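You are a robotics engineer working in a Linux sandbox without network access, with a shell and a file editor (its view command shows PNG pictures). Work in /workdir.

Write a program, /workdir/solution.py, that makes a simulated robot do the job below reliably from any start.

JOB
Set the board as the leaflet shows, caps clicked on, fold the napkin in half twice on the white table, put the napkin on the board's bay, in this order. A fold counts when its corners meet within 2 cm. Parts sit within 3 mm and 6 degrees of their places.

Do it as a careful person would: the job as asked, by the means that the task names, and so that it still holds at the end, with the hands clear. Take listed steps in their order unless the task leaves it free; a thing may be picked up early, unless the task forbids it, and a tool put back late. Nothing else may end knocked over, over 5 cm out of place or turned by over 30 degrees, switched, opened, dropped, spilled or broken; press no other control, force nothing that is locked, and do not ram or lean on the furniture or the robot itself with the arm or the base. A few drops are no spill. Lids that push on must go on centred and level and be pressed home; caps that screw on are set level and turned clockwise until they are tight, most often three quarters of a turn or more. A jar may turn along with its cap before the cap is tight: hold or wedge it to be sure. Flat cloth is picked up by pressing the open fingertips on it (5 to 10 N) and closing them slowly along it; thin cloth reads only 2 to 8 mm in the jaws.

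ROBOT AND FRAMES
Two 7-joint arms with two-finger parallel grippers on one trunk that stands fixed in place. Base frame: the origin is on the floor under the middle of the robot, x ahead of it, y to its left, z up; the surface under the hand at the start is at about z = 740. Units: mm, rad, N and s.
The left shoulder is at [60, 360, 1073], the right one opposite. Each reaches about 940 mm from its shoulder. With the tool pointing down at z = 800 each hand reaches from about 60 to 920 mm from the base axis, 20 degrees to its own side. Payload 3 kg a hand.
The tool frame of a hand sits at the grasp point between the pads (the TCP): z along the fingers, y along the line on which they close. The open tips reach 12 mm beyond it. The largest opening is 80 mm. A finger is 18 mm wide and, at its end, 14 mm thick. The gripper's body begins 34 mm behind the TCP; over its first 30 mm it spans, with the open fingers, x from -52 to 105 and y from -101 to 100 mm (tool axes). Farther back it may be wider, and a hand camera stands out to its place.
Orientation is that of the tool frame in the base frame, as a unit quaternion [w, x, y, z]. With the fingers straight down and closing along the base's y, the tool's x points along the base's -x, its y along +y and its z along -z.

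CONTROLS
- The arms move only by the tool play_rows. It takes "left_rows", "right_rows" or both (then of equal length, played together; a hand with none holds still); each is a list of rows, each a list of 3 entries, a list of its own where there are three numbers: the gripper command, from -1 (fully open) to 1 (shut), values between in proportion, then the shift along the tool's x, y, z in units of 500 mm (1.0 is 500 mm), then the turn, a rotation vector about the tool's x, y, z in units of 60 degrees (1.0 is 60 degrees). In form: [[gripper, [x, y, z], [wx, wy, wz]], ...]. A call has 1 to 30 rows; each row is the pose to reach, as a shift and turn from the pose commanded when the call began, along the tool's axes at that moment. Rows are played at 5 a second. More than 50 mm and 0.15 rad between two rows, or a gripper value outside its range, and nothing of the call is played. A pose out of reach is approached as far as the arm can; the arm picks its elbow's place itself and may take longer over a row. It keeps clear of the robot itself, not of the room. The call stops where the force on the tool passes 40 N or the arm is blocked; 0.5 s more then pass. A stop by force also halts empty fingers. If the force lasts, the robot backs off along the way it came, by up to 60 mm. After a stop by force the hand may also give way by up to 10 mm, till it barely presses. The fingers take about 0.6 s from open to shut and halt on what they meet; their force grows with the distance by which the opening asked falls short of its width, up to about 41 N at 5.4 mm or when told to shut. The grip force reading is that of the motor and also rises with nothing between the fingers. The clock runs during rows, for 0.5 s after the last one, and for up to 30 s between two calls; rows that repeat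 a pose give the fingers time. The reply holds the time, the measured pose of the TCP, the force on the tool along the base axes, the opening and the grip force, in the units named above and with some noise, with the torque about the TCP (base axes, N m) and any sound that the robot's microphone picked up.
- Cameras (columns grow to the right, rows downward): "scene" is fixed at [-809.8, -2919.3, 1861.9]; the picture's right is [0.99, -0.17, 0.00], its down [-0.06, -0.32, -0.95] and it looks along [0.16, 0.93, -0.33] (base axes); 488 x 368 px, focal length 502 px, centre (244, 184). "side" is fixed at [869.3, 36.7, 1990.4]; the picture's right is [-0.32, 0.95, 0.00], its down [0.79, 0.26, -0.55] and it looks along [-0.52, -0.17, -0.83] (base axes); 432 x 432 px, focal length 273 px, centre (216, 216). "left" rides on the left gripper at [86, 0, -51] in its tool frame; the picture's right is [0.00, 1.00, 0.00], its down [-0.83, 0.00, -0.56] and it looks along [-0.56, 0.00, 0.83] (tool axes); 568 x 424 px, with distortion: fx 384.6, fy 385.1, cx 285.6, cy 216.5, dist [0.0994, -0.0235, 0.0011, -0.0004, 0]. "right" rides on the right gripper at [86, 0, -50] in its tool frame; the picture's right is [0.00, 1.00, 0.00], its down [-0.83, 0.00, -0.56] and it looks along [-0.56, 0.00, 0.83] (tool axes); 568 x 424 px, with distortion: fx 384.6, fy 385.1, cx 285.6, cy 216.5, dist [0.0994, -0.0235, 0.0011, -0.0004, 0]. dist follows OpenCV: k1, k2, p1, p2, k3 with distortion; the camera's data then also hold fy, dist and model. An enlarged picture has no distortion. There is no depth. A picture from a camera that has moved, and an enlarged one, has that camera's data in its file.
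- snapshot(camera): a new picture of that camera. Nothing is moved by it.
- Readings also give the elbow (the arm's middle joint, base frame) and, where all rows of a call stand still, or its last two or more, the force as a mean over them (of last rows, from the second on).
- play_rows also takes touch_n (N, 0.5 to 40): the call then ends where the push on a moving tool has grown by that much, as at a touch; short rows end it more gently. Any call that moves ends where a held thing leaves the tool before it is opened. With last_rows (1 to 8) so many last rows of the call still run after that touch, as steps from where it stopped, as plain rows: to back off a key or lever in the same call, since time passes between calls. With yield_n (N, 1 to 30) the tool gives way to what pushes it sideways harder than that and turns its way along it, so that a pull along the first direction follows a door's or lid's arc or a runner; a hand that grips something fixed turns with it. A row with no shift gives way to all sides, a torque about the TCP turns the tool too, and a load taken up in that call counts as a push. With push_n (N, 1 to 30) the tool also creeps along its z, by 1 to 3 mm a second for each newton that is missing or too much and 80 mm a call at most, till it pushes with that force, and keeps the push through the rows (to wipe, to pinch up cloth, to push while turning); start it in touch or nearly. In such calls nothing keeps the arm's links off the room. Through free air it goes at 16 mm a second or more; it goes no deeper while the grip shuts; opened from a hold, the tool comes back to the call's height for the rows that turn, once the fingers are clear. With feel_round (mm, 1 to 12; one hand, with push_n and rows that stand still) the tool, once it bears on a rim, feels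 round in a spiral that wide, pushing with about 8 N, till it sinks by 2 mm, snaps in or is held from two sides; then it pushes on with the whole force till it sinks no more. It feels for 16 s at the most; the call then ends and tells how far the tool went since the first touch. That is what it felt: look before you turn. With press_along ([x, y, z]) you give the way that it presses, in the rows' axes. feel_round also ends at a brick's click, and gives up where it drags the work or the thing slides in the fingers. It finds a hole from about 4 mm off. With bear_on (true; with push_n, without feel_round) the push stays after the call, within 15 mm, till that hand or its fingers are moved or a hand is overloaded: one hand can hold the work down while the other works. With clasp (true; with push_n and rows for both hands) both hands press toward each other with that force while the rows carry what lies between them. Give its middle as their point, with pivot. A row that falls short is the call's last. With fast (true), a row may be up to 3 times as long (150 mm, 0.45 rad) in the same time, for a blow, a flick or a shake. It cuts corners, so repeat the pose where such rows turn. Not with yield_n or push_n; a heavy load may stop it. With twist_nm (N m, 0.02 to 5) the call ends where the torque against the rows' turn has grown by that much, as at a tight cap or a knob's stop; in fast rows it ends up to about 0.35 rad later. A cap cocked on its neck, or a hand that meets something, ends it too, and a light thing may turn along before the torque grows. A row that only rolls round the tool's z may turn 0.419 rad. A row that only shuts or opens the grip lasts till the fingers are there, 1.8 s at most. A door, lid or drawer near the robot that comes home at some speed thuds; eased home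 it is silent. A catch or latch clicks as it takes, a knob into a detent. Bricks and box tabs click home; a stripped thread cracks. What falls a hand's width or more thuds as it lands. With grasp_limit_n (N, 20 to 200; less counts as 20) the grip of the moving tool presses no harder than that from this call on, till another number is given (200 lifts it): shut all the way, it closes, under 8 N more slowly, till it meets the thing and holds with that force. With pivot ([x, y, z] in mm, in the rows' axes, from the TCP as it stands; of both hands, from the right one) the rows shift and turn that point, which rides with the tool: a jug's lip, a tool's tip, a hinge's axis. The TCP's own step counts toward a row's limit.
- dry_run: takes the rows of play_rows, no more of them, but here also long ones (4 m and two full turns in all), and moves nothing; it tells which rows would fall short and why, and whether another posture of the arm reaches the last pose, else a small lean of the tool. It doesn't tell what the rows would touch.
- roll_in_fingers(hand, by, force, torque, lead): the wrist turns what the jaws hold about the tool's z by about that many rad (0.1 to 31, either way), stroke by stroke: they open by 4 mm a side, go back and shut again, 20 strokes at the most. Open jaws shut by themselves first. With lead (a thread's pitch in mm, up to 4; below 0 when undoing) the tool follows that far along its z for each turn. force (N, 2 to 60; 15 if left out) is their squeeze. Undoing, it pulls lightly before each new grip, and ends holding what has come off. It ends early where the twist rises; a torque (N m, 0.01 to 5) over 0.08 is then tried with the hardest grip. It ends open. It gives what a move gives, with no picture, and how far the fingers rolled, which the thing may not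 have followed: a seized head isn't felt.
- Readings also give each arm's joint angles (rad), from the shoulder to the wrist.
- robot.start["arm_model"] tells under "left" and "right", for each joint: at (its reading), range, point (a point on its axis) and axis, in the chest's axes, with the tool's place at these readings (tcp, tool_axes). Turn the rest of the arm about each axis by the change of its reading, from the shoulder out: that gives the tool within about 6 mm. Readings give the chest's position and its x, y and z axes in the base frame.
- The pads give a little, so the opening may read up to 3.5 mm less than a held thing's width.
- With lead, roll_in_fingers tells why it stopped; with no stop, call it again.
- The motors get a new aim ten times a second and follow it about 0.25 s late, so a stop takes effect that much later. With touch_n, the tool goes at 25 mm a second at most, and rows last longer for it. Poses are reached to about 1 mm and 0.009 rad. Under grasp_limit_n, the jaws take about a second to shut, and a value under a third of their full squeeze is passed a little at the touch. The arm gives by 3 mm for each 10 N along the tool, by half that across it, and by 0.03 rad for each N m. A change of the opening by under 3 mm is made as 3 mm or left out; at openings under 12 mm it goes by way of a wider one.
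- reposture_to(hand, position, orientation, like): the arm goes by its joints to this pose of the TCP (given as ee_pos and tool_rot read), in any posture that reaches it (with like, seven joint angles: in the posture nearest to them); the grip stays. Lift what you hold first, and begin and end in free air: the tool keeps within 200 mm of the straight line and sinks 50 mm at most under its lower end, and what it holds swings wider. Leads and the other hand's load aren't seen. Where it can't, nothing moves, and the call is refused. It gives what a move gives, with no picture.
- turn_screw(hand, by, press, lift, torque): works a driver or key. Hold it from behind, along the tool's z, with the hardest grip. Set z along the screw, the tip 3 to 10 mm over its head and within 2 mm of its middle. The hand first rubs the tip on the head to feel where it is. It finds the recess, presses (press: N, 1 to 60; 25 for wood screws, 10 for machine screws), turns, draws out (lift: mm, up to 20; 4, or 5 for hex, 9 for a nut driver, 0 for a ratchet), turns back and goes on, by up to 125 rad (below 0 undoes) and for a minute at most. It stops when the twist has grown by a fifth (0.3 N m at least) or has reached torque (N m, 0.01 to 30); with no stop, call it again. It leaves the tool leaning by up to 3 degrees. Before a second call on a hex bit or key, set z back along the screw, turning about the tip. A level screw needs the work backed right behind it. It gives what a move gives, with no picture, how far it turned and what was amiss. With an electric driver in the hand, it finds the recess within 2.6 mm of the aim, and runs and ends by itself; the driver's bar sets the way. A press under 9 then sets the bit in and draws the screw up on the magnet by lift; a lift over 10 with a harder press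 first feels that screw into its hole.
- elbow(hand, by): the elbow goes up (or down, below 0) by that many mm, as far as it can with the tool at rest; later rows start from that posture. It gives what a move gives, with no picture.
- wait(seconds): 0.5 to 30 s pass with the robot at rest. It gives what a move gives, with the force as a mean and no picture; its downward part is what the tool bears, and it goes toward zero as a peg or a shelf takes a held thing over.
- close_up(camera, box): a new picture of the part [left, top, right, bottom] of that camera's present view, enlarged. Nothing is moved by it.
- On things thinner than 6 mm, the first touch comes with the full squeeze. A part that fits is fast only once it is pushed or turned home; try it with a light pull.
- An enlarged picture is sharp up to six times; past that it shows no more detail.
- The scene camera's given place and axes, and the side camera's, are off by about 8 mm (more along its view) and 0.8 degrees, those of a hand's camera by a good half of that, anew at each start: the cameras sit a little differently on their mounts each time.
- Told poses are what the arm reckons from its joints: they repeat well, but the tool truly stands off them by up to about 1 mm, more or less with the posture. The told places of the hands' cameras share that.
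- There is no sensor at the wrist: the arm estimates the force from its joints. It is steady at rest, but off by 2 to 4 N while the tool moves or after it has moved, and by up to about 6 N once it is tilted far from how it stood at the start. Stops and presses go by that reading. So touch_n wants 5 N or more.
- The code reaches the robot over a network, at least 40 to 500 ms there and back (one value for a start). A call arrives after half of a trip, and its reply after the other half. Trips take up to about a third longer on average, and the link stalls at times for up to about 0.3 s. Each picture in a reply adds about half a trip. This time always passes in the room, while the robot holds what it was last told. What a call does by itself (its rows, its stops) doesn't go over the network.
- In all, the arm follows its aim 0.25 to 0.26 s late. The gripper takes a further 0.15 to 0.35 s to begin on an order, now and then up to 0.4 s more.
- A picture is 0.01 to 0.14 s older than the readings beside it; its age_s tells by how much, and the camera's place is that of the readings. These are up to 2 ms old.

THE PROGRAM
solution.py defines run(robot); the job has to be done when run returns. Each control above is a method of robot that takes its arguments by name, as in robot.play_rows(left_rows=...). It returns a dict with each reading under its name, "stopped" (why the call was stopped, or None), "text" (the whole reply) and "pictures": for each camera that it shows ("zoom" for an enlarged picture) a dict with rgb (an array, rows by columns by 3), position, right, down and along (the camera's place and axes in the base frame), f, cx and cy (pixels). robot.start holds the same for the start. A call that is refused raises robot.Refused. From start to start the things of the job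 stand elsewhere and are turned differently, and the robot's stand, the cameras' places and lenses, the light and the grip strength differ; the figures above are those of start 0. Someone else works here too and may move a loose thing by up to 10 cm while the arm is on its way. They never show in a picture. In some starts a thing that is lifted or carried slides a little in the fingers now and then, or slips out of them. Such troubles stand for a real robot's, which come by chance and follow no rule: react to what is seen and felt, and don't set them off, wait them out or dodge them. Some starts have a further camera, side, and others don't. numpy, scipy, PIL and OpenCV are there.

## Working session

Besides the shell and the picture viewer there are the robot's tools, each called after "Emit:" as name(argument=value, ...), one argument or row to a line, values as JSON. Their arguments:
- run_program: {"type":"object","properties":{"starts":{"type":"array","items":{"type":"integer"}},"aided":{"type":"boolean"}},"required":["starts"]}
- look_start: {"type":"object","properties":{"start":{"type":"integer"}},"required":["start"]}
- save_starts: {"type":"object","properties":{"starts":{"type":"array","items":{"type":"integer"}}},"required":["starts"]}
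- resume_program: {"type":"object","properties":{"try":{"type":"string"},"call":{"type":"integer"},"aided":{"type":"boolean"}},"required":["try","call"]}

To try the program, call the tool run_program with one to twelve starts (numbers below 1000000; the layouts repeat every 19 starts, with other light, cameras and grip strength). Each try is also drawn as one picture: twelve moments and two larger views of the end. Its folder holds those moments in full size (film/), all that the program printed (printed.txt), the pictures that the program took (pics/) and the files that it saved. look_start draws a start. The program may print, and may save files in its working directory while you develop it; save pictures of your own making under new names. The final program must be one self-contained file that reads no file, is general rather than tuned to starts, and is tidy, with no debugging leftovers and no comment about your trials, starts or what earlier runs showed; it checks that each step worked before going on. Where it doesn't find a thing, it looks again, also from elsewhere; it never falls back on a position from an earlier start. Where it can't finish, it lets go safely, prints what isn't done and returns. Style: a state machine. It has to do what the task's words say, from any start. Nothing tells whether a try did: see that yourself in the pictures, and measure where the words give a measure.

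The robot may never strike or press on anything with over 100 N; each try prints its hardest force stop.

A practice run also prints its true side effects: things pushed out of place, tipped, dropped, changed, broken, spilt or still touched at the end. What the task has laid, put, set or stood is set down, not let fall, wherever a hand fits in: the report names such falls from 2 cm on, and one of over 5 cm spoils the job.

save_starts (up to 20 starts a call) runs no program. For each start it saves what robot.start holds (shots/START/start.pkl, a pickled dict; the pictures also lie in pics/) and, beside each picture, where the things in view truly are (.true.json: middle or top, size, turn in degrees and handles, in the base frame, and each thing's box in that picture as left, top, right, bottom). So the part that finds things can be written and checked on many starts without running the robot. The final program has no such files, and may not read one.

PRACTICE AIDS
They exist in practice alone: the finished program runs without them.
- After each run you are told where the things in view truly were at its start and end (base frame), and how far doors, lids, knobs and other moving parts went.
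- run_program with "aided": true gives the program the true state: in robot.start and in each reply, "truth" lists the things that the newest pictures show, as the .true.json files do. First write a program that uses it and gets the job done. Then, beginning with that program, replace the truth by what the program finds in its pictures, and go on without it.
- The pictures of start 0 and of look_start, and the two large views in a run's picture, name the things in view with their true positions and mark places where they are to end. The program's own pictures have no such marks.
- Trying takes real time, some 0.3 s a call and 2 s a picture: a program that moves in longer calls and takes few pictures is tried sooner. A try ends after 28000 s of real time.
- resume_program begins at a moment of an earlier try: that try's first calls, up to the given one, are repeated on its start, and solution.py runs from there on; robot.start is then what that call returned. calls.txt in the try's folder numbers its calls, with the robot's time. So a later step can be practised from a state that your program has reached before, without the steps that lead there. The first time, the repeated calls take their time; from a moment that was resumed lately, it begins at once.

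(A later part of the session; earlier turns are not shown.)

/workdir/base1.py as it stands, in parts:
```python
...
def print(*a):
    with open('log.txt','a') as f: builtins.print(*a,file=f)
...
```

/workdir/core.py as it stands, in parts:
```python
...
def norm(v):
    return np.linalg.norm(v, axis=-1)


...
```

Emit:
run_program(
  starts=[1178,1180,1181,1185,1189,1190,1192,1194,1196,1204,1213,1197],
)

```text
start 1178: the program ran to its end; ended at 715 s after 367 calls; force stops 0; side effects: none; picture: runs/055_start1178/film.png
truly, at the start (base frame, mm): small martini glass middle [675.0, 222.0, 796.0], turned 63.0 degrees; copper cup middle [652.0, -3.0, 761.0], turned 176.0 degrees; olive dish middle [451.0, -311.0, 753.0], turned 174.0 degrees; vermouth atomiser middle [384.0, -330.0, 778.0], turned -99.0 degrees; small carafe middle [777.0, -339.0, 784.0], turned -33.0 degrees; carafe stopper middle [765.0, 179.0, 752.0], turned 30.0 degrees; atomiser cap middle [721.0, -190.0, 752.0], turned -12.0 degrees; napkin middle [478.0, 105.0, 740.0], its own corners [[345.0, 241.0, 741.0], [341.0, -19.0, 742.0], [604.0, -26.0, 741.0], [608.0, 234.0, 741.0]], 100% lying open; white table top [675.0, 410.0, 740.0], turned 90.0 degrees; board's bay top [450.0, -160.0, 753.0], turned -90.0 degrees; small holder middle [660.0, 104.0, 746.0], turned -90.0 degrees; lemon bitters bottle middle [525.0, -495.0, 792.0], turned 12.0 degrees; plum bitters bottle middle [607.0, -495.0, 792.0], turned 12.0 degrees; orange bitters bottle middle [690.0, -495.0, 792.0], turned 0.0 degrees; martini board middle [515.0, -160.0, 751.0], turned -90.0 degrees; dasher holder middle [438.0, -645.0, 747.0], turned -90.0 degrees
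truly, at the end (base frame, mm): small martini glass middle [640.0, -95.0, 809.0], turned 37.0 degrees; copper cup middle [640.0, -222.0, 774.0], turned 149.0 degrees; olive dish middle [581.0, -155.0, 766.0], turned 133.0 degrees; vermouth atomiser middle [573.0, -234.0, 791.0], turned -63.0 degrees; small carafe middle [639.0, -222.0, 801.0], turned -21.0 degrees; atomiser cap middle [573.0, -234.0, 823.0], turned 23.0 degrees; napkin middle [458.0, -156.0, 757.0], its own corners [[448.0, -69.0, 758.0], [455.0, -67.0, 754.0], [450.0, -77.0, 755.0], [459.0, -69.0, 754.0]], 28% lying open; white table top [675.0, 410.0, 740.0], turned 90.0 degrees; board's bay top [450.0, -160.0, 753.0], turned -90.0 degrees; green dasher middle [464.0, -570.0, 772.0], turned 90.0 degrees; purple dasher middle [464.0, -620.0, 772.0], turned 90.0 degrees; red dust cap middle [412.0, -570.0, 757.0], turned 90.0 degrees; yellow dust cap middle [412.0, -620.0, 757.0], turned 90.0 degrees; orange dasher middle [464.0, -520.0, 772.0], turned 90.0 degrees; blue dust cap middle [412.0, -520.0, 757.0], turned 90.0 degrees; red dasher middle [464.0, -670.0, 772.0], turned 90.0 degrees
The board is set and the napkin lies in its bay.

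start 1180: the program ran to its end; ended at 847 s after 415 calls; force stops 0; side effects: none; picture: runs/055_start1180/film.png
truly, at the start (base frame, mm): small martini glass middle [785.0, 134.0, 796.0], turned -175.0 degrees; copper cup middle [778.0, -26.0, 761.0], turned 86.0 degrees; olive dish middle [707.0, -414.0, 753.0], turned -30.0 degrees; vermouth atomiser middle [626.0, -387.0, 778.0], turned -37.0 degrees; small carafe middle [775.0, -312.0, 784.0], turned -162.0 degrees; carafe stopper middle [762.0, -199.0, 752.0], turned -86.0 degrees; atomiser cap middle [632.0, -71.0, 752.0], turned -122.0 degrees; napkin middle [508.0, 109.0, 740.0], its own corners [[383.0, 253.0, 741.0], [364.0, -6.0, 742.0], [626.0, -30.0, 741.0], [645.0, 230.0, 741.0]], 100% lying open; white table top [725.0, 360.0, 740.0], turned 90.0 degrees; board's bay top [500.0, -210.0, 753.0], turned -90.0 degrees; martini board middle [565.0, -210.0, 751.0], turned -90.0 degrees; small holder middle [710.0, 54.0, 746.0], turned -90.0 degrees; lemon bitters bottle middle [575.0, -545.0, 792.0], turned 12.0 degrees; orange dasher middle [514.0, -570.0, 772.0], turned 90.0 degrees; plum bitters bottle middle [657.0, -545.0, 792.0], turned 12.0 degrees
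truly, at the end (base frame, mm): small martini glass middle [690.0, -145.0, 809.0], turned 164.0 degrees; copper cup middle [690.0, -273.0, 774.0], turned 75.0 degrees; olive dish middle [631.0, -205.0, 766.0], turned -21.0 degrees; vermouth atomiser middle [624.0, -284.0, 791.0], turned -61.0 degrees; small carafe middle [690.0, -271.0, 801.0], turned -159.0 degrees; atomiser cap middle [624.0, -284.0, 823.0], turned 158.0 degrees; napkin middle [480.0, -216.0, 758.0], its own corners [[435.0, -139.0, 763.0], [446.0, -141.0, 754.0], [444.0, -146.0, 754.0], [448.0, -134.0, 754.0]], 27% lying open; white table top [725.0, 360.0, 740.0], turned 90.0 degrees; board's bay top [500.0, -210.0, 753.0], turned -90.0 degrees; blue dust cap middle [462.0, -570.0, 757.0], turned 90.0 degrees; red dust cap middle [462.0, -620.0, 757.0], turned 90.0 degrees; orange dasher middle [514.0, -570.0, 772.0], turned 90.0 degrees; green dasher middle [514.0, -620.0, 772.0], turned 90.0 degrees; yellow dust cap middle [462.0, -670.0, 757.0], turned 90.0 degrees; purple dasher middle [514.0, -670.0, 772.0], turned 90.0 degrees; lemon bitters bottle middle [575.0, -545.0, 792.0], turned 12.0 degrees
grasp: the dish is not under the fingers
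The board is set and the napkin lies in its bay.

start 1181: the program ran to its end; ended at 776 s after 479 calls; force stops 0; side effects: none; picture: runs/055_start1181/film.png
truly, at the start (base frame, mm): small martini glass middle [855.0, 405.0, 796.0], turned -81.0 degrees; copper cup middle [835.0, 103.0, 761.0], turned 161.0 degrees; olive dish middle [632.0, -213.0, 753.0], turned -172.0 degrees; vermouth atomiser middle [541.0, -228.0, 778.0], turned -148.0 degrees; small carafe middle [847.0, -214.0, 784.0], turned 24.0 degrees; atomiser cap middle [866.0, -131.0, 752.0], turned -118.0 degrees; napkin middle [628.0, 205.0, 740.0], its own corners [[495.0, 341.0, 741.0], [491.0, 81.0, 742.0], [754.0, 74.0, 741.0], [758.0, 334.0, 741.0]], 100% lying open; white table top [825.0, 510.0, 740.0], turned 90.0 degrees; board's bay top [600.0, -60.0, 753.0], turned -90.0 degrees; martini board middle [665.0, -60.0, 751.0], turned -90.0 degrees; lemon bitters bottle middle [675.0, -395.0, 792.0], turned 12.0 degrees; plum bitters bottle middle [757.0, -395.0, 792.0], turned 12.0 degrees; orange bitters bottle middle [840.0, -395.0, 792.0], turned 0.0 degrees; green t-shirt middle [654.0, 701.0, 753.0], its own corners (two of the hem, then the upper outer ends) [[849.0, 476.0, 742.0], [849.0, 896.0, 741.0], [529.0, 955.0, 752.0], [544.0, 468.0, 776.0]], the middle of its top edge [517.0, 711.0, 743.0], 45% lying open; leaflet middle [1021.0, -25.0, 873.0], turned -82.0 degrees
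truly, at the end (base frame, mm): small martini glass middle [791.0, 4.0, 809.0], turned -110.0 degrees; copper cup middle [790.0, -122.0, 774.0], turned 122.0 degrees; olive dish middle [730.0, -55.0, 766.0], turned -172.0 degrees; vermouth atomiser middle [723.0, -134.0, 791.0], turned -115.0 degrees; small carafe middle [791.0, -121.0, 801.0], turned 32.0 degrees; atomiser cap middle [723.0, -134.0, 823.0], turned -144.0 degrees; napkin middle [585.0, -56.0, 758.0], its own corners [[558.0, 31.0, 762.0], [570.0, 25.0, 754.0], [566.0, 23.0, 755.0], [573.0, 31.0, 754.0]], 27% lying open; white table top [825.0, 510.0, 740.0], turned 90.0 degrees; board's bay top [600.0, -60.0, 753.0], turned -90.0 degrees; purple dust cap middle [562.0, -570.0, 757.0], turned 90.0 degrees; orange dust cap middle [562.0, -620.0, 757.0], turned 90.0 degrees; yellow dust cap middle [562.0, -520.0, 757.0], turned 90.0 degrees; red dust cap middle [562.0, -470.0, 757.0], turned 90.0 degrees; red dasher middle [614.0, -570.0, 772.0], turned 90.0 degrees; blue dasher middle [614.0, -620.0, 772.0], turned 90.0 degrees; dasher holder middle [588.0, -545.0, 747.0], turned -90.0 degrees
grasp: the dish is not under the fingers
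The board is set and the napkin lies in its bay.

start 1185: the program ran to its end; ended at 763 s after 377 calls; force stops 0; side effects: none; picture: runs/055_start1185/film.png
truly, at the start (base frame, mm): small martini glass middle [716.0, 170.0, 796.0], turned 74.0 degrees; copper cup middle [680.0, 8.0, 761.0], turned 87.0 degrees; olive dish middle [425.0, -388.0, 753.0], turned -1.0 degrees; vermouth atomiser middle [556.0, -375.0, 778.0], turned 139.0 degrees; small carafe middle [633.0, -383.0, 784.0], turned -142.0 degrees; carafe stopper middle [531.0, 210.0, 752.0], turned 172.0 degrees; atomiser cap middle [588.0, 165.0, 750.0], turned -163.0 degrees; napkin middle [406.0, 65.0, 740.0], its own corners [[285.0, 212.0, 741.0], [259.0, -47.0, 742.0], [520.0, -76.0, 741.0], [546.0, 182.0, 741.0]], 100% lying open; white table top [625.0, 360.0, 740.0], turned 90.0 degrees; board's bay top [400.0, -210.0, 753.0], turned -90.0 degrees; leaflet middle [841.0, -189.0, 873.0], turned -93.0 degrees; martini board middle [465.0, -210.0, 751.0], turned -90.0 degrees; small holder middle [603.0, 88.0, 746.0], turned -77.0 degrees; orange bitters bottle middle [640.0, -545.0, 792.0], turned 0.0 degrees; plum bitters bottle middle [557.0, -545.0, 792.0], turned 12.0 degrees; lemon bitters bottle middle [475.0, -545.0, 792.0], turned 12.0 degrees
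truly, at the end (base frame, mm): small martini glass middle [590.0, -146.0, 809.0], turned 46.0 degrees; copper cup middle [590.0, -271.0, 774.0], turned 111.0 degrees; olive dish middle [531.0, -205.0, 766.0], turned 11.0 degrees; vermouth atomiser middle [524.0, -283.0, 791.0], turned 175.0 degrees; small carafe middle [589.0, -271.0, 801.0], turned -131.0 degrees; atomiser cap middle [524.0, -283.0, 823.0], turned -172.0 degrees; napkin middle [417.0, -207.0, 757.0], its own corners [[428.0, -120.0, 757.0], [431.0, -117.0, 754.0], [428.0, -127.0, 755.0], [437.0, -123.0, 754.0]], 27% lying open; white table top [625.0, 360.0, 740.0], turned 90.0 degrees; board's bay top [400.0, -210.0, 753.0], turned -90.0 degrees; lemon bitters bottle middle [475.0, -545.0, 792.0], turned 12.0 degrees; orange dasher middle [414.0, -570.0, 772.0], turned 90.0 degrees; green dasher middle [414.0, -620.0, 772.0], turned 90.0 degrees; blue dust cap middle [362.0, -570.0, 757.0], turned 90.0 degrees; purple dasher middle [414.0, -670.0, 772.0], turned 90.0 degrees; red dust cap middle [362.0, -620.0, 757.0], turned 90.0 degrees; green t-shirt middle [454.0, 551.0, 753.0], its own corners (two of the hem, then the upper outer ends) [[648.0, 326.0, 742.0], [649.0, 746.0, 741.0], [329.0, 805.0, 752.0], [344.0, 318.0, 776.0]], the middle of its top edge [317.0, 562.0, 743.0], 45% lying open
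The board is set and the napkin lies in its bay.

start 1189: the program ran to its end; ended at 726 s after 342 calls; force stops 0; side effects: none; picture: runs/055_start1189/film.png
truly, at the start (base frame, mm): small martini glass middle [633.0, 299.0, 796.0], turned -55.0 degrees; copper cup middle [674.0, -1.0, 761.0], turned 172.0 degrees; olive dish middle [507.0, -335.0, 753.0], turned 180.0 degrees; vermouth atomiser middle [647.0, -304.0, 778.0], turned 41.0 degrees; small carafe middle [742.0, -359.0, 784.0], turned -57.0 degrees; carafe stopper middle [535.0, 109.0, 753.0], turned 116.0 degrees; atomiser cap middle [726.0, -186.0, 752.0], turned -120.0 degrees; napkin middle [478.0, 105.0, 740.0], its own corners [[345.0, 241.0, 741.0], [341.0, -19.0, 742.0], [604.0, -26.0, 741.0], [608.0, 234.0, 741.0]], 100% lying open; white table top [675.0, 410.0, 740.0], turned 90.0 degrees; board's bay top [450.0, -160.0, 753.0], turned -90.0 degrees; small holder middle [660.0, 104.0, 746.0], turned -90.0 degrees; martini board middle [515.0, -160.0, 751.0], turned -90.0 degrees; lemon bitters bottle middle [525.0, -495.0, 792.0], turned 12.0 degrees; plum bitters bottle middle [607.0, -495.0, 792.0], turned 12.0 degrees; orange bitters bottle middle [690.0, -495.0, 792.0], turned 0.0 degrees; leaflet middle [896.0, -90.0, 873.0], turned -96.0 degrees
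truly, at the end (base frame, mm): small martini glass middle [640.0, -96.0, 809.0], turned -87.0 degrees; copper cup middle [641.0, -221.0, 774.0], turned 155.0 degrees; olive dish middle [581.0, -155.0, 766.0], turned -177.0 degrees; vermouth atomiser middle [573.0, -234.0, 791.0], turned 130.0 degrees; small carafe middle [641.0, -221.0, 801.0], turned -80.0 degrees; atomiser cap middle [573.0, -234.0, 823.0], turned -90.0 degrees; napkin middle [438.0, -161.0, 757.0], its own corners [[412.0, -75.0, 759.0], [418.0, -82.0, 754.0], [416.0, -83.0, 754.0], [423.0, -74.0, 754.0]], 27% lying open; white table top [675.0, 410.0, 740.0], turned 90.0 degrees; board's bay top [450.0, -160.0, 753.0], turned -90.0 degrees; green dasher middle [464.0, -570.0, 772.0], turned 90.0 degrees; purple dasher middle [464.0, -620.0, 772.0], turned 90.0 degrees; red dust cap middle [412.0, -570.0, 757.0], turned 90.0 degrees; yellow dust cap middle [412.0, -620.0, 757.0], turned 90.0 degrees; orange dasher middle [464.0, -520.0, 772.0], turned 90.0 degrees; blue dust cap middle [412.0, -520.0, 757.0], turned 90.0 degrees; red dasher middle [464.0, -670.0, 772.0], turned 90.0 degrees
The board is set and the napkin lies in its bay.

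start 1190: the program ran to its end; ended at 677 s after 358 calls; force stops 0; side effects: none; picture: runs/055_start1190/film.png
truly, at the start (base frame, mm): small martini glass middle [812.0, 380.0, 796.0], turned -36.0 degrees; copper cup middle [639.0, 455.0, 761.0], turned 118.0 degrees; olive dish middle [650.0, -183.0, 753.0], turned 70.0 degrees; vermouth atomiser middle [487.0, -179.0, 778.0], turned -68.0 degrees; small carafe middle [782.0, -111.0, 784.0], turned 27.0 degrees; carafe stopper middle [611.0, 302.0, 753.0], turned 10.0 degrees; atomiser cap middle [621.0, 189.0, 753.0], turned -64.0 degrees; napkin middle [528.0, 255.0, 740.0], its own corners [[395.0, 391.0, 741.0], [391.0, 131.0, 742.0], [654.0, 124.0, 741.0], [657.0, 384.0, 741.0]], 100% lying open; white table top [725.0, 560.0, 740.0], turned 90.0 degrees; board's bay top [500.0, -10.0, 753.0], turned -90.0 degrees; lemon bitters bottle middle [575.0, -345.0, 792.0], turned 12.0 degrees; plum bitters bottle middle [657.0, -345.0, 792.0], turned 12.0 degrees; small holder middle [710.0, 254.0, 746.0], turned -90.0 degrees; martini board middle [565.0, -10.0, 751.0], turned -90.0 degrees; orange bitters bottle middle [740.0, -345.0, 792.0], turned 0.0 degrees; dasher holder middle [488.0, -495.0, 747.0], turned -90.0 degrees
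truly, at the end (base frame, mm): small martini glass middle [691.0, 55.0, 809.0], turned -64.0 degrees; copper cup middle [691.0, -72.0, 774.0], turned 73.0 degrees; olive dish middle [631.0, -5.0, 766.0], turned 60.0 degrees; vermouth atomiser middle [624.0, -84.0, 791.0], turned -44.0 degrees; small carafe middle [690.0, -73.0, 801.0], turned 33.0 degrees; atomiser cap middle [624.0, -84.0, 823.0], turned -86.0 degrees; napkin middle [487.0, -11.0, 757.0], its own corners [[461.0, 74.0, 761.0], [465.0, 73.0, 754.0], [464.0, 64.0, 755.0], [471.0, 75.0, 754.0]], 27% lying open; white table top [725.0, 560.0, 740.0], turned 90.0 degrees; board's bay top [500.0, -10.0, 753.0], turned -90.0 degrees; orange dust cap middle [462.0, -570.0, 757.0], turned 90.0 degrees; blue dasher middle [514.0, -570.0, 772.0], turned 90.0 degrees; purple dust cap middle [462.0, -520.0, 757.0], turned 90.0 degrees; red dasher middle [514.0, -520.0, 772.0], turned 90.0 degrees; yellow dust cap middle [462.0, -470.0, 757.0], turned 90.0 degrees; purple dasher middle [514.0, -470.0, 772.0], turned 90.0 degrees; dasher holder middle [488.0, -495.0, 747.0], turned -90.0 degrees
The board is set and the napkin lies in its bay.

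start 1192: the program ran to its end; ended at 811 s after 383 calls; force stops 0; side effects: none; picture: runs/055_start1192/film.png
truly, at the start (base frame, mm): small martini glass middle [802.0, 279.0, 796.0], turned -32.0 degrees; copper cup middle [676.0, 400.0, 761.0], turned 44.0 degrees; olive dish middle [590.0, -276.0, 753.0], turned -87.0 degrees; vermouth atomiser middle [513.0, -299.0, 778.0], turned 52.0 degrees; small carafe middle [731.0, -273.0, 784.0], turned 60.0 degrees; carafe stopper middle [743.0, 54.0, 752.0], turned 101.0 degrees; atomiser cap middle [608.0, 111.0, 753.0], turned -43.0 degrees; napkin middle [528.0, 155.0, 740.0], its own corners [[395.0, 291.0, 741.0], [391.0, 31.0, 742.0], [654.0, 24.0, 741.0], [658.0, 284.0, 741.0]], 100% lying open; white table top [725.0, 460.0, 740.0], turned 90.0 degrees; board's bay top [500.0, -110.0, 753.0], turned -90.0 degrees; martini board middle [565.0, -110.0, 751.0], turned -90.0 degrees; lemon bitters bottle middle [575.0, -445.0, 792.0], turned 12.0 degrees; plum bitters bottle middle [657.0, -445.0, 792.0], turned 12.0 degrees; orange bitters bottle middle [740.0, -445.0, 792.0], turned 0.0 degrees; small holder middle [710.0, 154.0, 746.0], turned -90.0 degrees; leaflet middle [890.0, -81.0, 873.0], turned -86.0 degrees
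truly, at the end (base frame, mm): small martini glass middle [691.0, -46.0, 809.0], turned -59.0 degrees; copper cup middle [690.0, -171.0, 774.0], turned -129.0 degrees; olive dish middle [631.0, -105.0, 766.0], turned -67.0 degrees; vermouth atomiser middle [623.0, -183.0, 791.0], turned 91.0 degrees; small carafe middle [691.0, -172.0, 801.0], turned 70.0 degrees; atomiser cap middle [623.0, -183.0, 823.0], turned -67.0 degrees; napkin middle [495.0, -111.0, 757.0], its own corners [[479.0, -24.0, 762.0], [484.0, -23.0, 754.0], [482.0, -31.0, 755.0], [489.0, -24.0, 755.0]], 27% lying open; white table top [725.0, 460.0, 740.0], turned 90.0 degrees; board's bay top [500.0, -110.0, 753.0], turned -90.0 degrees; yellow dust cap middle [462.0, -570.0, 757.0], turned 90.0 degrees; purple dust cap middle [462.0, -620.0, 757.0], turned 90.0 degrees; purple dasher middle [514.0, -570.0, 772.0], turned 90.0 degrees; red dust cap middle [462.0, -520.0, 757.0], turned 90.0 degrees; red dasher middle [514.0, -620.0, 772.0], turned 90.0 degrees; green dasher middle [514.0, -520.0, 772.0], turned 90.0 degrees; orange dust cap middle [462.0, -670.0, 757.0], turned 90.0 degrees
carry: it slipped out of the fingers
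The board is set and the napkin lies in its bay.

start 1194: the program ran to its end; ended at 593 s after 350 calls; force stops 0; side effects: none; picture: runs/055_start1194/film.png
truly, at the start (base frame, mm): small martini glass middle [696.0, 199.0, 796.0], turned 175.0 degrees; copper cup middle [587.0, -7.0, 761.0], turned 92.0 degrees; olive dish middle [484.0, -321.0, 753.0], turned -49.0 degrees; vermouth atomiser middle [308.0, -356.0, 778.0], turned -62.0 degrees; small carafe middle [618.0, -333.0, 784.0], turned -51.0 degrees; carafe stopper middle [480.0, 108.0, 753.0], turned -177.0 degrees; atomiser cap middle [530.0, 204.0, 753.0], turned -122.0 degrees; napkin middle [428.0, 105.0, 740.0], its own corners [[295.0, 241.0, 741.0], [291.0, -19.0, 742.0], [554.0, -26.0, 741.0], [558.0, 234.0, 741.0]], 100% lying open; white table top [625.0, 410.0, 740.0], turned 90.0 degrees; board's bay top [400.0, -160.0, 753.0], turned -90.0 degrees; martini board middle [465.0, -160.0, 751.0], turned -90.0 degrees; lemon bitters bottle middle [475.0, -495.0, 792.0], turned 12.0 degrees; small holder middle [610.0, 104.0, 746.0], turned -90.0 degrees; plum bitters bottle middle [557.0, -495.0, 792.0], turned 12.0 degrees; leaflet middle [768.0, -132.0, 873.0], turned -92.0 degrees; orange bitters bottle middle [640.0, -495.0, 792.0], turned 0.0 degrees
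truly, at the end (base frame, mm): small martini glass middle [591.0, -96.0, 809.0], turned 149.0 degrees; copper cup middle [591.0, -222.0, 774.0], turned 28.0 degrees; olive dish middle [531.0, -155.0, 766.0], turned -46.0 degrees; vermouth atomiser middle [523.0, -233.0, 791.0], turned -18.0 degrees; small carafe middle [591.0, -222.0, 801.0], turned -40.0 degrees; atomiser cap middle [524.0, -233.0, 824.0], turned -156.0 degrees; napkin middle [378.0, -166.0, 757.0], its own corners [[334.0, -88.0, 761.0], [338.0, -91.0, 754.0], [338.0, -97.0, 755.0], [343.0, -85.0, 754.0]], 27% lying open; white table top [625.0, 410.0, 740.0], turned 90.0 degrees; board's bay top [400.0, -160.0, 753.0], turned -90.0 degrees; green dasher middle [414.0, -570.0, 772.0], turned 90.0 degrees; purple dasher middle [414.0, -620.0, 772.0], turned 90.0 degrees; lemon bitters bottle middle [475.0, -495.0, 792.0], turned 12.0 degrees; orange dasher middle [414.0, -520.0, 772.0], turned 90.0 degrees; red dust cap middle [362.0, -570.0, 757.0], turned 90.0 degrees; green t-shirt middle [454.0, 601.0, 753.0], its own corners (two of the hem, then the upper outer ends) [[648.0, 376.0, 742.0], [649.0, 796.0, 741.0], [329.0, 855.0, 752.0], [344.0, 368.0, 776.0]], the middle of its top edge [317.0, 612.0, 743.0], 45% lying open; red dasher middle [414.0, -670.0, 772.0], turned 90.0 degrees
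The board is set and the napkin lies in its bay.

start 1196: the program ran to its end; ended at 720 s after 381 calls; force stops 0; side effects: none; picture: runs/055_start1196/film.png
truly, at the start (base frame, mm): small martini glass middle [758.0, 372.0, 796.0], turned 76.0 degrees; copper cup middle [750.0, 109.0, 761.0], turned 95.0 degrees; olive dish middle [524.0, -258.0, 753.0], turned 114.0 degrees; vermouth atomiser middle [830.0, -225.0, 778.0], turned -42.0 degrees; small carafe middle [684.0, -211.0, 784.0], turned -136.0 degrees; carafe stopper middle [667.0, 71.0, 752.0], turned 81.0 degrees; napkin middle [573.0, 264.0, 740.0], its own corners [[426.0, 386.0, 741.0], [448.0, 127.0, 742.0], [710.0, 146.0, 741.0], [688.0, 405.0, 741.0]], 100% lying open; white table top [775.0, 510.0, 740.0], turned 90.0 degrees; board's bay top [550.0, -60.0, 753.0], turned -90.0 degrees; lemon bitters bottle middle [625.0, -395.0, 792.0], turned 12.0 degrees; martini board middle [615.0, -60.0, 751.0], turned -90.0 degrees; plum bitters bottle middle [707.0, -395.0, 792.0], turned 12.0 degrees; orange bitters bottle middle [790.0, -395.0, 792.0], turned 0.0 degrees; green t-shirt middle [604.0, 701.0, 753.0], its own corners (two of the hem, then the upper outer ends) [[799.0, 476.0, 742.0], [799.0, 896.0, 741.0], [479.0, 955.0, 752.0], [494.0, 468.0, 776.0]], the middle of its top edge [467.0, 711.0, 743.0], 45% lying open; purple dasher middle [564.0, -520.0, 772.0], turned 90.0 degrees
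truly, at the end (base frame, mm): small martini glass middle [740.0, 5.0, 809.0], turned 46.0 degrees; copper cup middle [741.0, -122.0, 774.0], turned 129.0 degrees; olive dish middle [680.0, -55.0, 766.0], turned 73.0 degrees; vermouth atomiser middle [673.0, -133.0, 791.0], turned -3.0 degrees; small carafe middle [740.0, -121.0, 801.0], turned -130.0 degrees; atomiser cap middle [673.0, -133.0, 824.0], turned -25.0 degrees; napkin middle [541.0, -60.0, 757.0], its own corners [[517.0, 27.0, 761.0], [521.0, 20.0, 754.0], [519.0, 18.0, 754.0], [527.0, 28.0, 754.0]], 27% lying open; white table top [775.0, 510.0, 740.0], turned 90.0 degrees; board's bay top [550.0, -60.0, 753.0], turned -90.0 degrees; purple dust cap middle [512.0, -570.0, 757.0], turned 90.0 degrees; orange dust cap middle [512.0, -620.0, 757.0], turned 90.0 degrees; yellow dust cap middle [512.0, -520.0, 757.0], turned 90.0 degrees; red dasher middle [564.0, -570.0, 772.0], turned 90.0 degrees; blue dasher middle [564.0, -620.0, 772.0], turned 90.0 degrees; red dust cap middle [512.0, -470.0, 757.0], turned 90.0 degrees; purple dasher middle [564.0, -520.0, 772.0], turned 90.0 degrees
The board is set and the napkin lies in its bay.

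start 1204: the program ran to its end; ended at 735 s after 400 calls; force stops 0; side effects: none; picture: runs/055_start1204/film.png
truly, at the start (base frame, mm): small martini glass middle [716.0, 170.0, 796.0], turned 74.0 degrees; copper cup middle [680.0, 8.0, 761.0], turned 87.0 degrees; olive dish middle [425.0, -388.0, 753.0], turned -1.0 degrees; vermouth atomiser middle [556.0, -375.0, 778.0], turned 139.0 degrees; small carafe middle [633.0, -383.0, 784.0], turned -142.0 degrees; carafe stopper middle [531.0, 210.0, 752.0], turned 172.0 degrees; atomiser cap middle [588.0, 165.0, 750.0], turned -163.0 degrees; napkin middle [406.0, 65.0, 740.0], its own corners [[285.0, 212.0, 741.0], [259.0, -47.0, 742.0], [520.0, -76.0, 741.0], [546.0, 182.0, 741.0]], 100% lying open; white table top [625.0, 360.0, 740.0], turned 90.0 degrees; board's bay top [400.0, -210.0, 753.0], turned -90.0 degrees; martini board middle [465.0, -210.0, 751.0], turned -90.0 degrees; lemon bitters bottle middle [475.0, -545.0, 792.0], turned 12.0 degrees; small holder middle [603.0, 88.0, 746.0], turned -77.0 degrees; plum bitters bottle middle [557.0, -545.0, 792.0], turned 12.0 degrees; orange bitters bottle middle [640.0, -545.0, 792.0], turned 0.0 degrees
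truly, at the end (base frame, mm): small martini glass middle [591.0, -145.0, 809.0], turned 46.0 degrees; copper cup middle [590.0, -272.0, 774.0], turned 110.0 degrees; olive dish middle [531.0, -206.0, 766.0], turned 12.0 degrees; vermouth atomiser middle [523.0, -284.0, 791.0], turned 139.0 degrees; small carafe middle [590.0, -272.0, 801.0], turned -130.0 degrees; atomiser cap middle [523.0, -284.0, 823.0], turned 175.0 degrees; napkin middle [379.0, -216.0, 757.0], its own corners [[337.0, -138.0, 759.0], [338.0, -141.0, 754.0], [338.0, -147.0, 755.0], [345.0, -134.0, 754.0]], 27% lying open; white table top [625.0, 360.0, 740.0], turned 90.0 degrees; board's bay top [400.0, -210.0, 753.0], turned -90.0 degrees; lemon bitters bottle middle [475.0, -545.0, 792.0], turned 12.0 degrees; orange dasher middle [414.0, -570.0, 772.0], turned 90.0 degrees; green dasher middle [414.0, -620.0, 772.0], turned 90.0 degrees; purple dasher middle [414.0, -670.0, 772.0], turned 90.0 degrees; green t-shirt middle [454.0, 551.0, 753.0], its own corners (two of the hem, then the upper outer ends) [[648.0, 326.0, 742.0], [649.0, 746.0, 741.0], [329.0, 805.0, 752.0], [344.0, 318.0, 776.0]], the middle of its top edge [317.0, 562.0, 743.0], 45% lying open; plum bitters bottle middle [557.0, -545.0, 792.0], turned 12.0 degrees; red dasher middle [414.0, -720.0, 772.0], turned 90.0 degrees
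The board is set and the napkin lies in its bay.

start 1213: the program ran to its end; ended at 883 s after 436 calls; force stops 0; side effects: none; picture: runs/055_start1213/film.png
truly, at the start (base frame, mm): small martini glass middle [696.0, 199.0, 796.0], turned 175.0 degrees; copper cup middle [587.0, -7.0, 761.0], turned 92.0 degrees; olive dish middle [484.0, -321.0, 753.0], turned -49.0 degrees; vermouth atomiser middle [308.0, -356.0, 778.0], turned -62.0 degrees; small carafe middle [618.0, -333.0, 784.0], turned -51.0 degrees; carafe stopper middle [480.0, 108.0, 753.0], turned -177.0 degrees; atomiser cap middle [530.0, 204.0, 753.0], turned -122.0 degrees; napkin middle [428.0, 105.0, 740.0], its own corners [[295.0, 241.0, 741.0], [291.0, -19.0, 742.0], [554.0, -26.0, 741.0], [558.0, 234.0, 741.0]], 100% lying open; white table top [625.0, 410.0, 740.0], turned 90.0 degrees; board's bay top [400.0, -160.0, 753.0], turned -90.0 degrees; small holder middle [610.0, 104.0, 746.0], turned -90.0 degrees; martini board middle [465.0, -160.0, 751.0], turned -90.0 degrees; leaflet middle [768.0, -132.0, 873.0], turned -92.0 degrees; plum bitters bottle middle [557.0, -495.0, 792.0], turned 12.0 degrees; lemon bitters bottle middle [475.0, -495.0, 792.0], turned 12.0 degrees; orange bitters bottle middle [640.0, -495.0, 792.0], turned 0.0 degrees
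truly, at the end (base frame, mm): small martini glass middle [696.0, 199.0, 796.0], turned 175.0 degrees; copper cup middle [590.0, -222.0, 774.0], turned 28.0 degrees; olive dish middle [484.0, -321.0, 753.0], turned -49.0 degrees; vermouth atomiser middle [308.0, -356.0, 778.0], turned -62.0 degrees; small carafe middle [585.0, -202.0, 819.0], turned -63.0 degrees; carafe stopper middle [480.0, 108.0, 753.0], turned -177.0 degrees; atomiser cap middle [530.0, 204.0, 753.0], turned -122.0 degrees; napkin middle [428.0, 105.0, 740.0], its own corners [[295.0, 241.0, 741.0], [291.0, -19.0, 742.0], [554.0, -26.0, 741.0], [558.0, 234.0, 741.0]], 100% lying open; white table top [625.0, 410.0, 740.0], turned 90.0 degrees; board's bay top [400.0, -160.0, 753.0], turned -90.0 degrees; green dasher middle [414.0, -570.0, 772.0], turned 90.0 degrees; purple dasher middle [414.0, -620.0, 772.0], turned 90.0 degrees; lemon bitters bottle middle [475.0, -495.0, 792.0], turned 12.0 degrees; orange dasher middle [414.0, -520.0, 772.0], turned 90.0 degrees; red dust cap middle [362.0, -570.0, 757.0], turned 90.0 degrees; red dasher middle [414.0, -670.0, 772.0], turned 90.0 degrees
carry: it slipped out of the fingers
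search: the carafe is nowhere to be seen
search: the carafe is nowhere to be seen
search: the carafe is nowhere to be seen
search: the carafe is nowhere to be seen
search: the carafe is nowhere to be seen
search: the carafe is nowhere to be seen
Not done: carafe, stopper, glass, dish, atomiser, cap, napkin.

start 1197: the program ran to its end; ended at 735 s after 385 calls; force stops 0; side effects: none; picture: runs/055_start1197/film.png
truly, at the start (base frame, mm): small martini glass middle [675.0, 222.0, 796.0], turned 63.0 degrees; copper cup middle [652.0, -3.0, 761.0], turned 176.0 degrees; olive dish middle [451.0, -311.0, 753.0], turned 174.0 degrees; vermouth atomiser middle [384.0, -330.0, 778.0], turned -99.0 degrees; small carafe middle [777.0, -339.0, 784.0], turned -33.0 degrees; carafe stopper middle [765.0, 179.0, 752.0], turned 30.0 degrees; atomiser cap middle [721.0, -190.0, 752.0], turned -12.0 degrees; napkin middle [478.0, 105.0, 740.0], its own corners [[345.0, 241.0, 741.0], [341.0, -19.0, 742.0], [604.0, -26.0, 741.0], [608.0, 234.0, 741.0]], 100% lying open; white table top [675.0, 410.0, 740.0], turned 90.0 degrees; board's bay top [450.0, -160.0, 753.0], turned -90.0 degrees; martini board middle [515.0, -160.0, 751.0], turned -90.0 degrees; lemon bitters bottle middle [525.0, -495.0, 792.0], turned 12.0 degrees; plum bitters bottle middle [607.0, -495.0, 792.0], turned 12.0 degrees; orange bitters bottle middle [690.0, -495.0, 792.0], turned 0.0 degrees; small holder middle [660.0, 104.0, 746.0], turned -90.0 degrees; dasher holder middle [438.0, -645.0, 747.0], turned -90.0 degrees
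truly, at the end (base frame, mm): small martini glass middle [640.0, -95.0, 809.0], turned 36.0 degrees; copper cup middle [641.0, -222.0, 774.0], turned 148.0 degrees; olive dish middle [580.0, -155.0, 766.0], turned 133.0 degrees; vermouth atomiser middle [573.0, -233.0, 791.0], turned -63.0 degrees; small carafe middle [640.0, -222.0, 801.0], turned -20.0 degrees; atomiser cap middle [573.0, -233.0, 823.0], turned 23.0 degrees; napkin middle [435.0, -161.0, 758.0], its own corners [[410.0, -77.0, 759.0], [410.0, -84.0, 754.0], [407.0, -85.0, 754.0], [417.0, -74.0, 754.0]], 26% lying open; white table top [675.0, 410.0, 740.0], turned 90.0 degrees; board's bay top [450.0, -160.0, 753.0], turned -90.0 degrees; green dasher middle [464.0, -570.0, 772.0], turned 90.0 degrees; purple dasher middle [464.0, -620.0, 772.0], turned 90.0 degrees; red dust cap middle [412.0, -570.0, 757.0], turned 90.0 degrees; yellow dust cap middle [412.0, -620.0, 757.0], turned 90.0 degrees; orange dasher middle [464.0, -520.0, 772.0], turned 90.0 degrees; blue dust cap middle [412.0, -520.0, 757.0], turned 90.0 degrees; red dasher middle [464.0, -670.0, 772.0], turned 90.0 degrees
The board is set and the napkin lies in its bay.
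```

```bash
cd /workdir
python - <<'E'
import numpy as np, itertools
C={1178:[[448.0, -69.0, 758.0], [455.0, -67.0, 754.0], [450.0, -77.0, 755.0], [459.0, -69.0, 754.0]],
1180:[[435.0, -139.0, 763.0], [446.0, -141.0, 754.0], [444.0, -146.0, 754.0], [448.0, -134.0, 754.0]],
1181:[[558.0, 31.0, 762.0], [570.0, 25.0, 754.0], [566.0, 23.0, 755.0], [573.0, 31.0, 754.0]],
1185:[[428.0, -120.0, 757.0], [431.0, -117.0, 754.0], [428.0, -127.0, 755.0], [437.0, -123.0, 754.0]],
1189:[[412.0, -75.0, 759.0], [418.0, -82.0, 754.0], [416.0, -83.0, 754.0], [423.0, -74.0, 754.0]],
1190:[[461.0, 74.0, 761.0], [465.0, 73.0, 754.0], [464.0, 64.0, 755.0], [471.0, 75.0, 754.0]],
1192:[[479.0, -24.0, 762.0], [484.0, -23.0, 754.0], [482.0, -31.0, 755.0], [489.0, -24.0, 755.0]],
1194:[[334.0, -88.0, 761.0], [338.0, -91.0, 754.0], [338.0, -97.0, 755.0], [343.0, -85.0, 754.0]],
1196:[[517.0, 27.0, 761.0], [521.0, 20.0, 754.0], [519.0, 18.0, 754.0], [527.0, 28.0, 754.0]],
1204:[[337.0, -138.0, 759.0], [338.0, -141.0, 754.0], [338.0, -147.0, 755.0], [345.0, -134.0, 754.0]],
1197:[[410.0, -77.0, 759.0], [410.0, -84.0, 754.0], [407.0, -85.0, 754.0], [417.0, -74.0, 754.0]]}
for k,c in C.items():
    c=np.array(c); print(k, round(max(np.linalg.norm(a-b) for a,b in itertools.combinations(c,2)),1))
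E
ls runs/055_start1213; ls runs/055_start1213/pics | wc -l; head -80 runs/055_start1213/calls.txt
```

```text
1178 12.1
1180 16.6
1181 17.0
1185 10.5
1189 12.1
1190 13.1
1192 12.2
1194 13.0
1196 12.8
1204 14.8
1197 14.9
calls.txt
film
film.png
pics
printed.txt
solution.py
272
1 1.3 s play_rows
2 2.4 s play_rows
3 5.3 s play_rows
4 8.6 s play_rows
5 9.7 s play_rows
6 9.9 s snapshot
7 12.1 s play_rows
8 13.2 s play_rows
9 13.6 s snapshot
10 19.6 s play_rows
11 24.1 s play_rows
12 25.2 s play_rows
13 25.4 s snapshot
14 31.1 s play_rows
15 33.0 s play_rows
16 34.0 s play_rows
17 34.2 s snapshot
18 38.1 s play_rows
19 39.2 s play_rows
20 39.4 s snapshot
21 43.2 s play_rows
22 44.3 s play_rows
23 44.5 s snapshot
24 46.5 s play_rows
25 47.6 s play_rows
26 47.8 s snapshot
27 53.2 s play_rows
28 56.3 s play_rows
29 57.4 s play_rows
30 57.6 s snapshot
31 63.2 s play_rows
32 64.3 s play_rows
33 65.4 s play_rows
34 65.6 s snapshot
35 69.5 s play_rows
36 70.6 s play_rows
37 70.9 s snapshot
38 74.9 s play_rows
39 76.0 s play_rows
40 76.2 s snapshot
41 78.6 s play_rows
42 79.7 s play_rows
43 79.9 s snapshot
44 83.2 s play_rows
45 84.3 s play_rows
46 84.5 s snapshot
47 87.2 s play_rows
48 88.3 s play_rows
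49 88.5 s snapshot
50 90.7 s play_rows
51 91.8 s play_rows
52 92.0 s snapshot
53 95.7 s play_rows
54 99.8 s play_rows
55 100.9 s play_rows
56 101.1 s snapshot
57 103.5 s play_rows
58 104.6 s play_rows
59 104.8 s snapshot
60 107.4 s play_rows
61 108.5 s play_rows
62 108.7 s snapshot
63 124.1 s play_rows
64 124.3 s dry_run
65 129.3 s play_rows
66 130.4 s play_rows
67 130.6 s snapshot
68 132.2 s play_rows
69 133.5 s play_rows
70 133.7 s snapshot
71 136.4 s play_rows
72 138.1 s play_rows
73 139.8 s play_rows
74 143.3 s play_rows
75 144.4 s play_rows
76 144.6 s snapshot
77 146.8 s play_rows
78 147.9 s play_rows
79 149.0 s play_rows
80 151.3 s play_rows
```

View /workdir/runs/055_start1213/film.png

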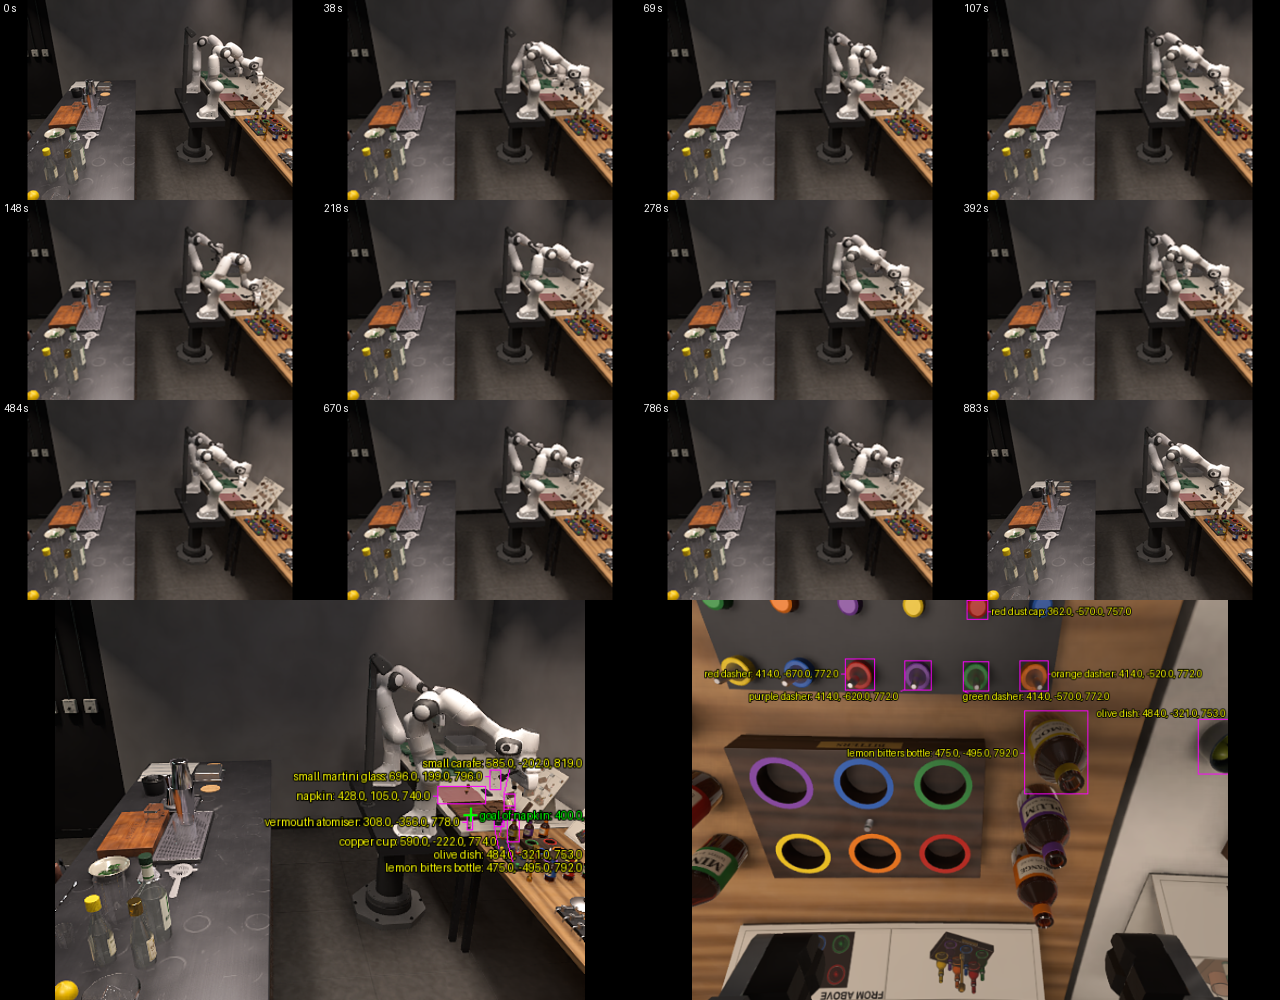

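```bash
cd /workdir; sed -n 80,135p runs/055_start1213/calls.txt | tr '\n' ';'; ls runs/055_start1213/pics | grep png | head -50 | tr '\n' ' '; cat pz.py
```

```text
80 151.3 s play_rows;81 152.8 s play_rows;82 154.6 s play_rows;83 155.9 s play_rows;84 157.1 s play_rows;85 157.2 s snapshot;86 160.0 s dry_run;87 162.1 s play_rows;88 163.2 s play_rows;89 163.4 s snapshot;90 165.1 s play_rows;91 166.4 s play_rows;92 166.6 s snapshot;93 169.2 s play_rows;94 170.9 s play_rows;95 172.9 s play_rows;96 175.2 s play_rows;97 176.7 s play_rows;98 178.4 s play_rows;99 180.7 s play_rows;100 181.8 s play_rows;101 182.0 s snapshot;102 185.5 s play_rows;103 186.6 s play_rows;104 186.8 s snapshot;105 198.6 s play_rows;106 199.7 s play_rows;107 199.9 s snapshot;108 203.4 s play_rows;109 204.5 s play_rows;110 204.7 s snapshot;111 217.8 s play_rows;112 218.9 s play_rows;113 219.1 s snapshot;114 222.5 s play_rows;115 223.6 s play_rows;116 223.8 s snapshot;117 236.0 s play_rows;118 237.1 s play_rows;119 237.3 s snapshot;120 240.8 s play_rows;121 241.9 s play_rows;122 242.1 s snapshot;123 246.3 s play_rows;124 247.4 s play_rows;125 247.6 s snapshot;126 251.1 s play_rows;127 252.2 s play_rows;128 252.3 s snapshot;129 254.8 s play_rows;130 258.3 s play_rows;131 259.4 s play_rows;132 259.6 s snapshot;133 263.1 s play_rows;134 264.2 s play_rows;135 264.4 s snapshot;000_left.png 000_right.png 000_scene.png 000_side.png 007_right.png 011_right.png 017_left.png 022_left.png 026_left.png 030_left.png 033_left.png 038_right.png 043_right.png 047_right.png 051_right.png 054_right.png 058_right.png 062_right.png 065_right.png 071_left.png 074_left.png 078_left.png 084_right.png 088_right.png 095_right.png 106_right.png 110_right.png 114_right.png 124_right.png 128_right.png 132_right.png 135_right.png 139_right.png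 142_right.png 146_right.png 149_right.png 152_right.png 156_right.png 160_left.png 163_left.png 167_left.png 170_left.png 174_left.png 177_left.png 180_left.png 183_left.png 188_right.png 191_right.png 195_right.png 198_right.png # pictures of a final run: python pz.py RUN cols scale i0 i1 (indices into the hand pictures)
from sn import *
import json, os
def pics(run):
    out=[]
    for f in sorted(glob.glob(f'runs/{run}/pics/*.json')):
        b=os.path.basename(f)[:-5]
        if b.startswith('000') or 'true' in b: continue
        p={k:(np.array(v) if isinstance(v,list) and k!='dist' else v) for k,v in json.load(open(f)).items()}
        p['rgb']=cv2.imread(f[:-5]+'.png')[...,::-1].copy(); p['cam']=b[4:]; p['n']=b[:3]; out.append(p)
    return out
def calib(P,B):
    M={};W={}
    for hand,sl in (('left',slice(2,7)),('right',slice(7,12))):
        V=[View(p,np.zeros(7)) for p in P[sl]]; B,M[hand],sh=fit_mount(V,B); W[hand]=table_colour(V,B)
    return B,M,W
if __name__=='__main__':
    P=pics(sys.argv[1]); idx=list(range(len(P)))[int(sys.argv[4]):int(sys.argv[5]) or None]
    sheet([label(P[i]['rgb'].copy(),'%d %s'%(i,P[i]['cam'])) for i in idx],int(sys.argv[2]),s=float(sys.argv[3]))
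def hand_pose(p):
    A=np.stack([p[k] for k in ('right','down','along')],1); T=np.array([[0,1,0],[-.829,0,-.559],[-.559,0,.829]]).T
    u,_,vt=np.linalg.svd(A@np.linalg.inv(T)); R=u@vt; y,pi,r=Rotation.from_matrix(R@DOWN).as_euler('ZYX',degrees=True)
    return pose_of(p['position']-R@vec(86,0,-50.5),y,-pi,r)
```

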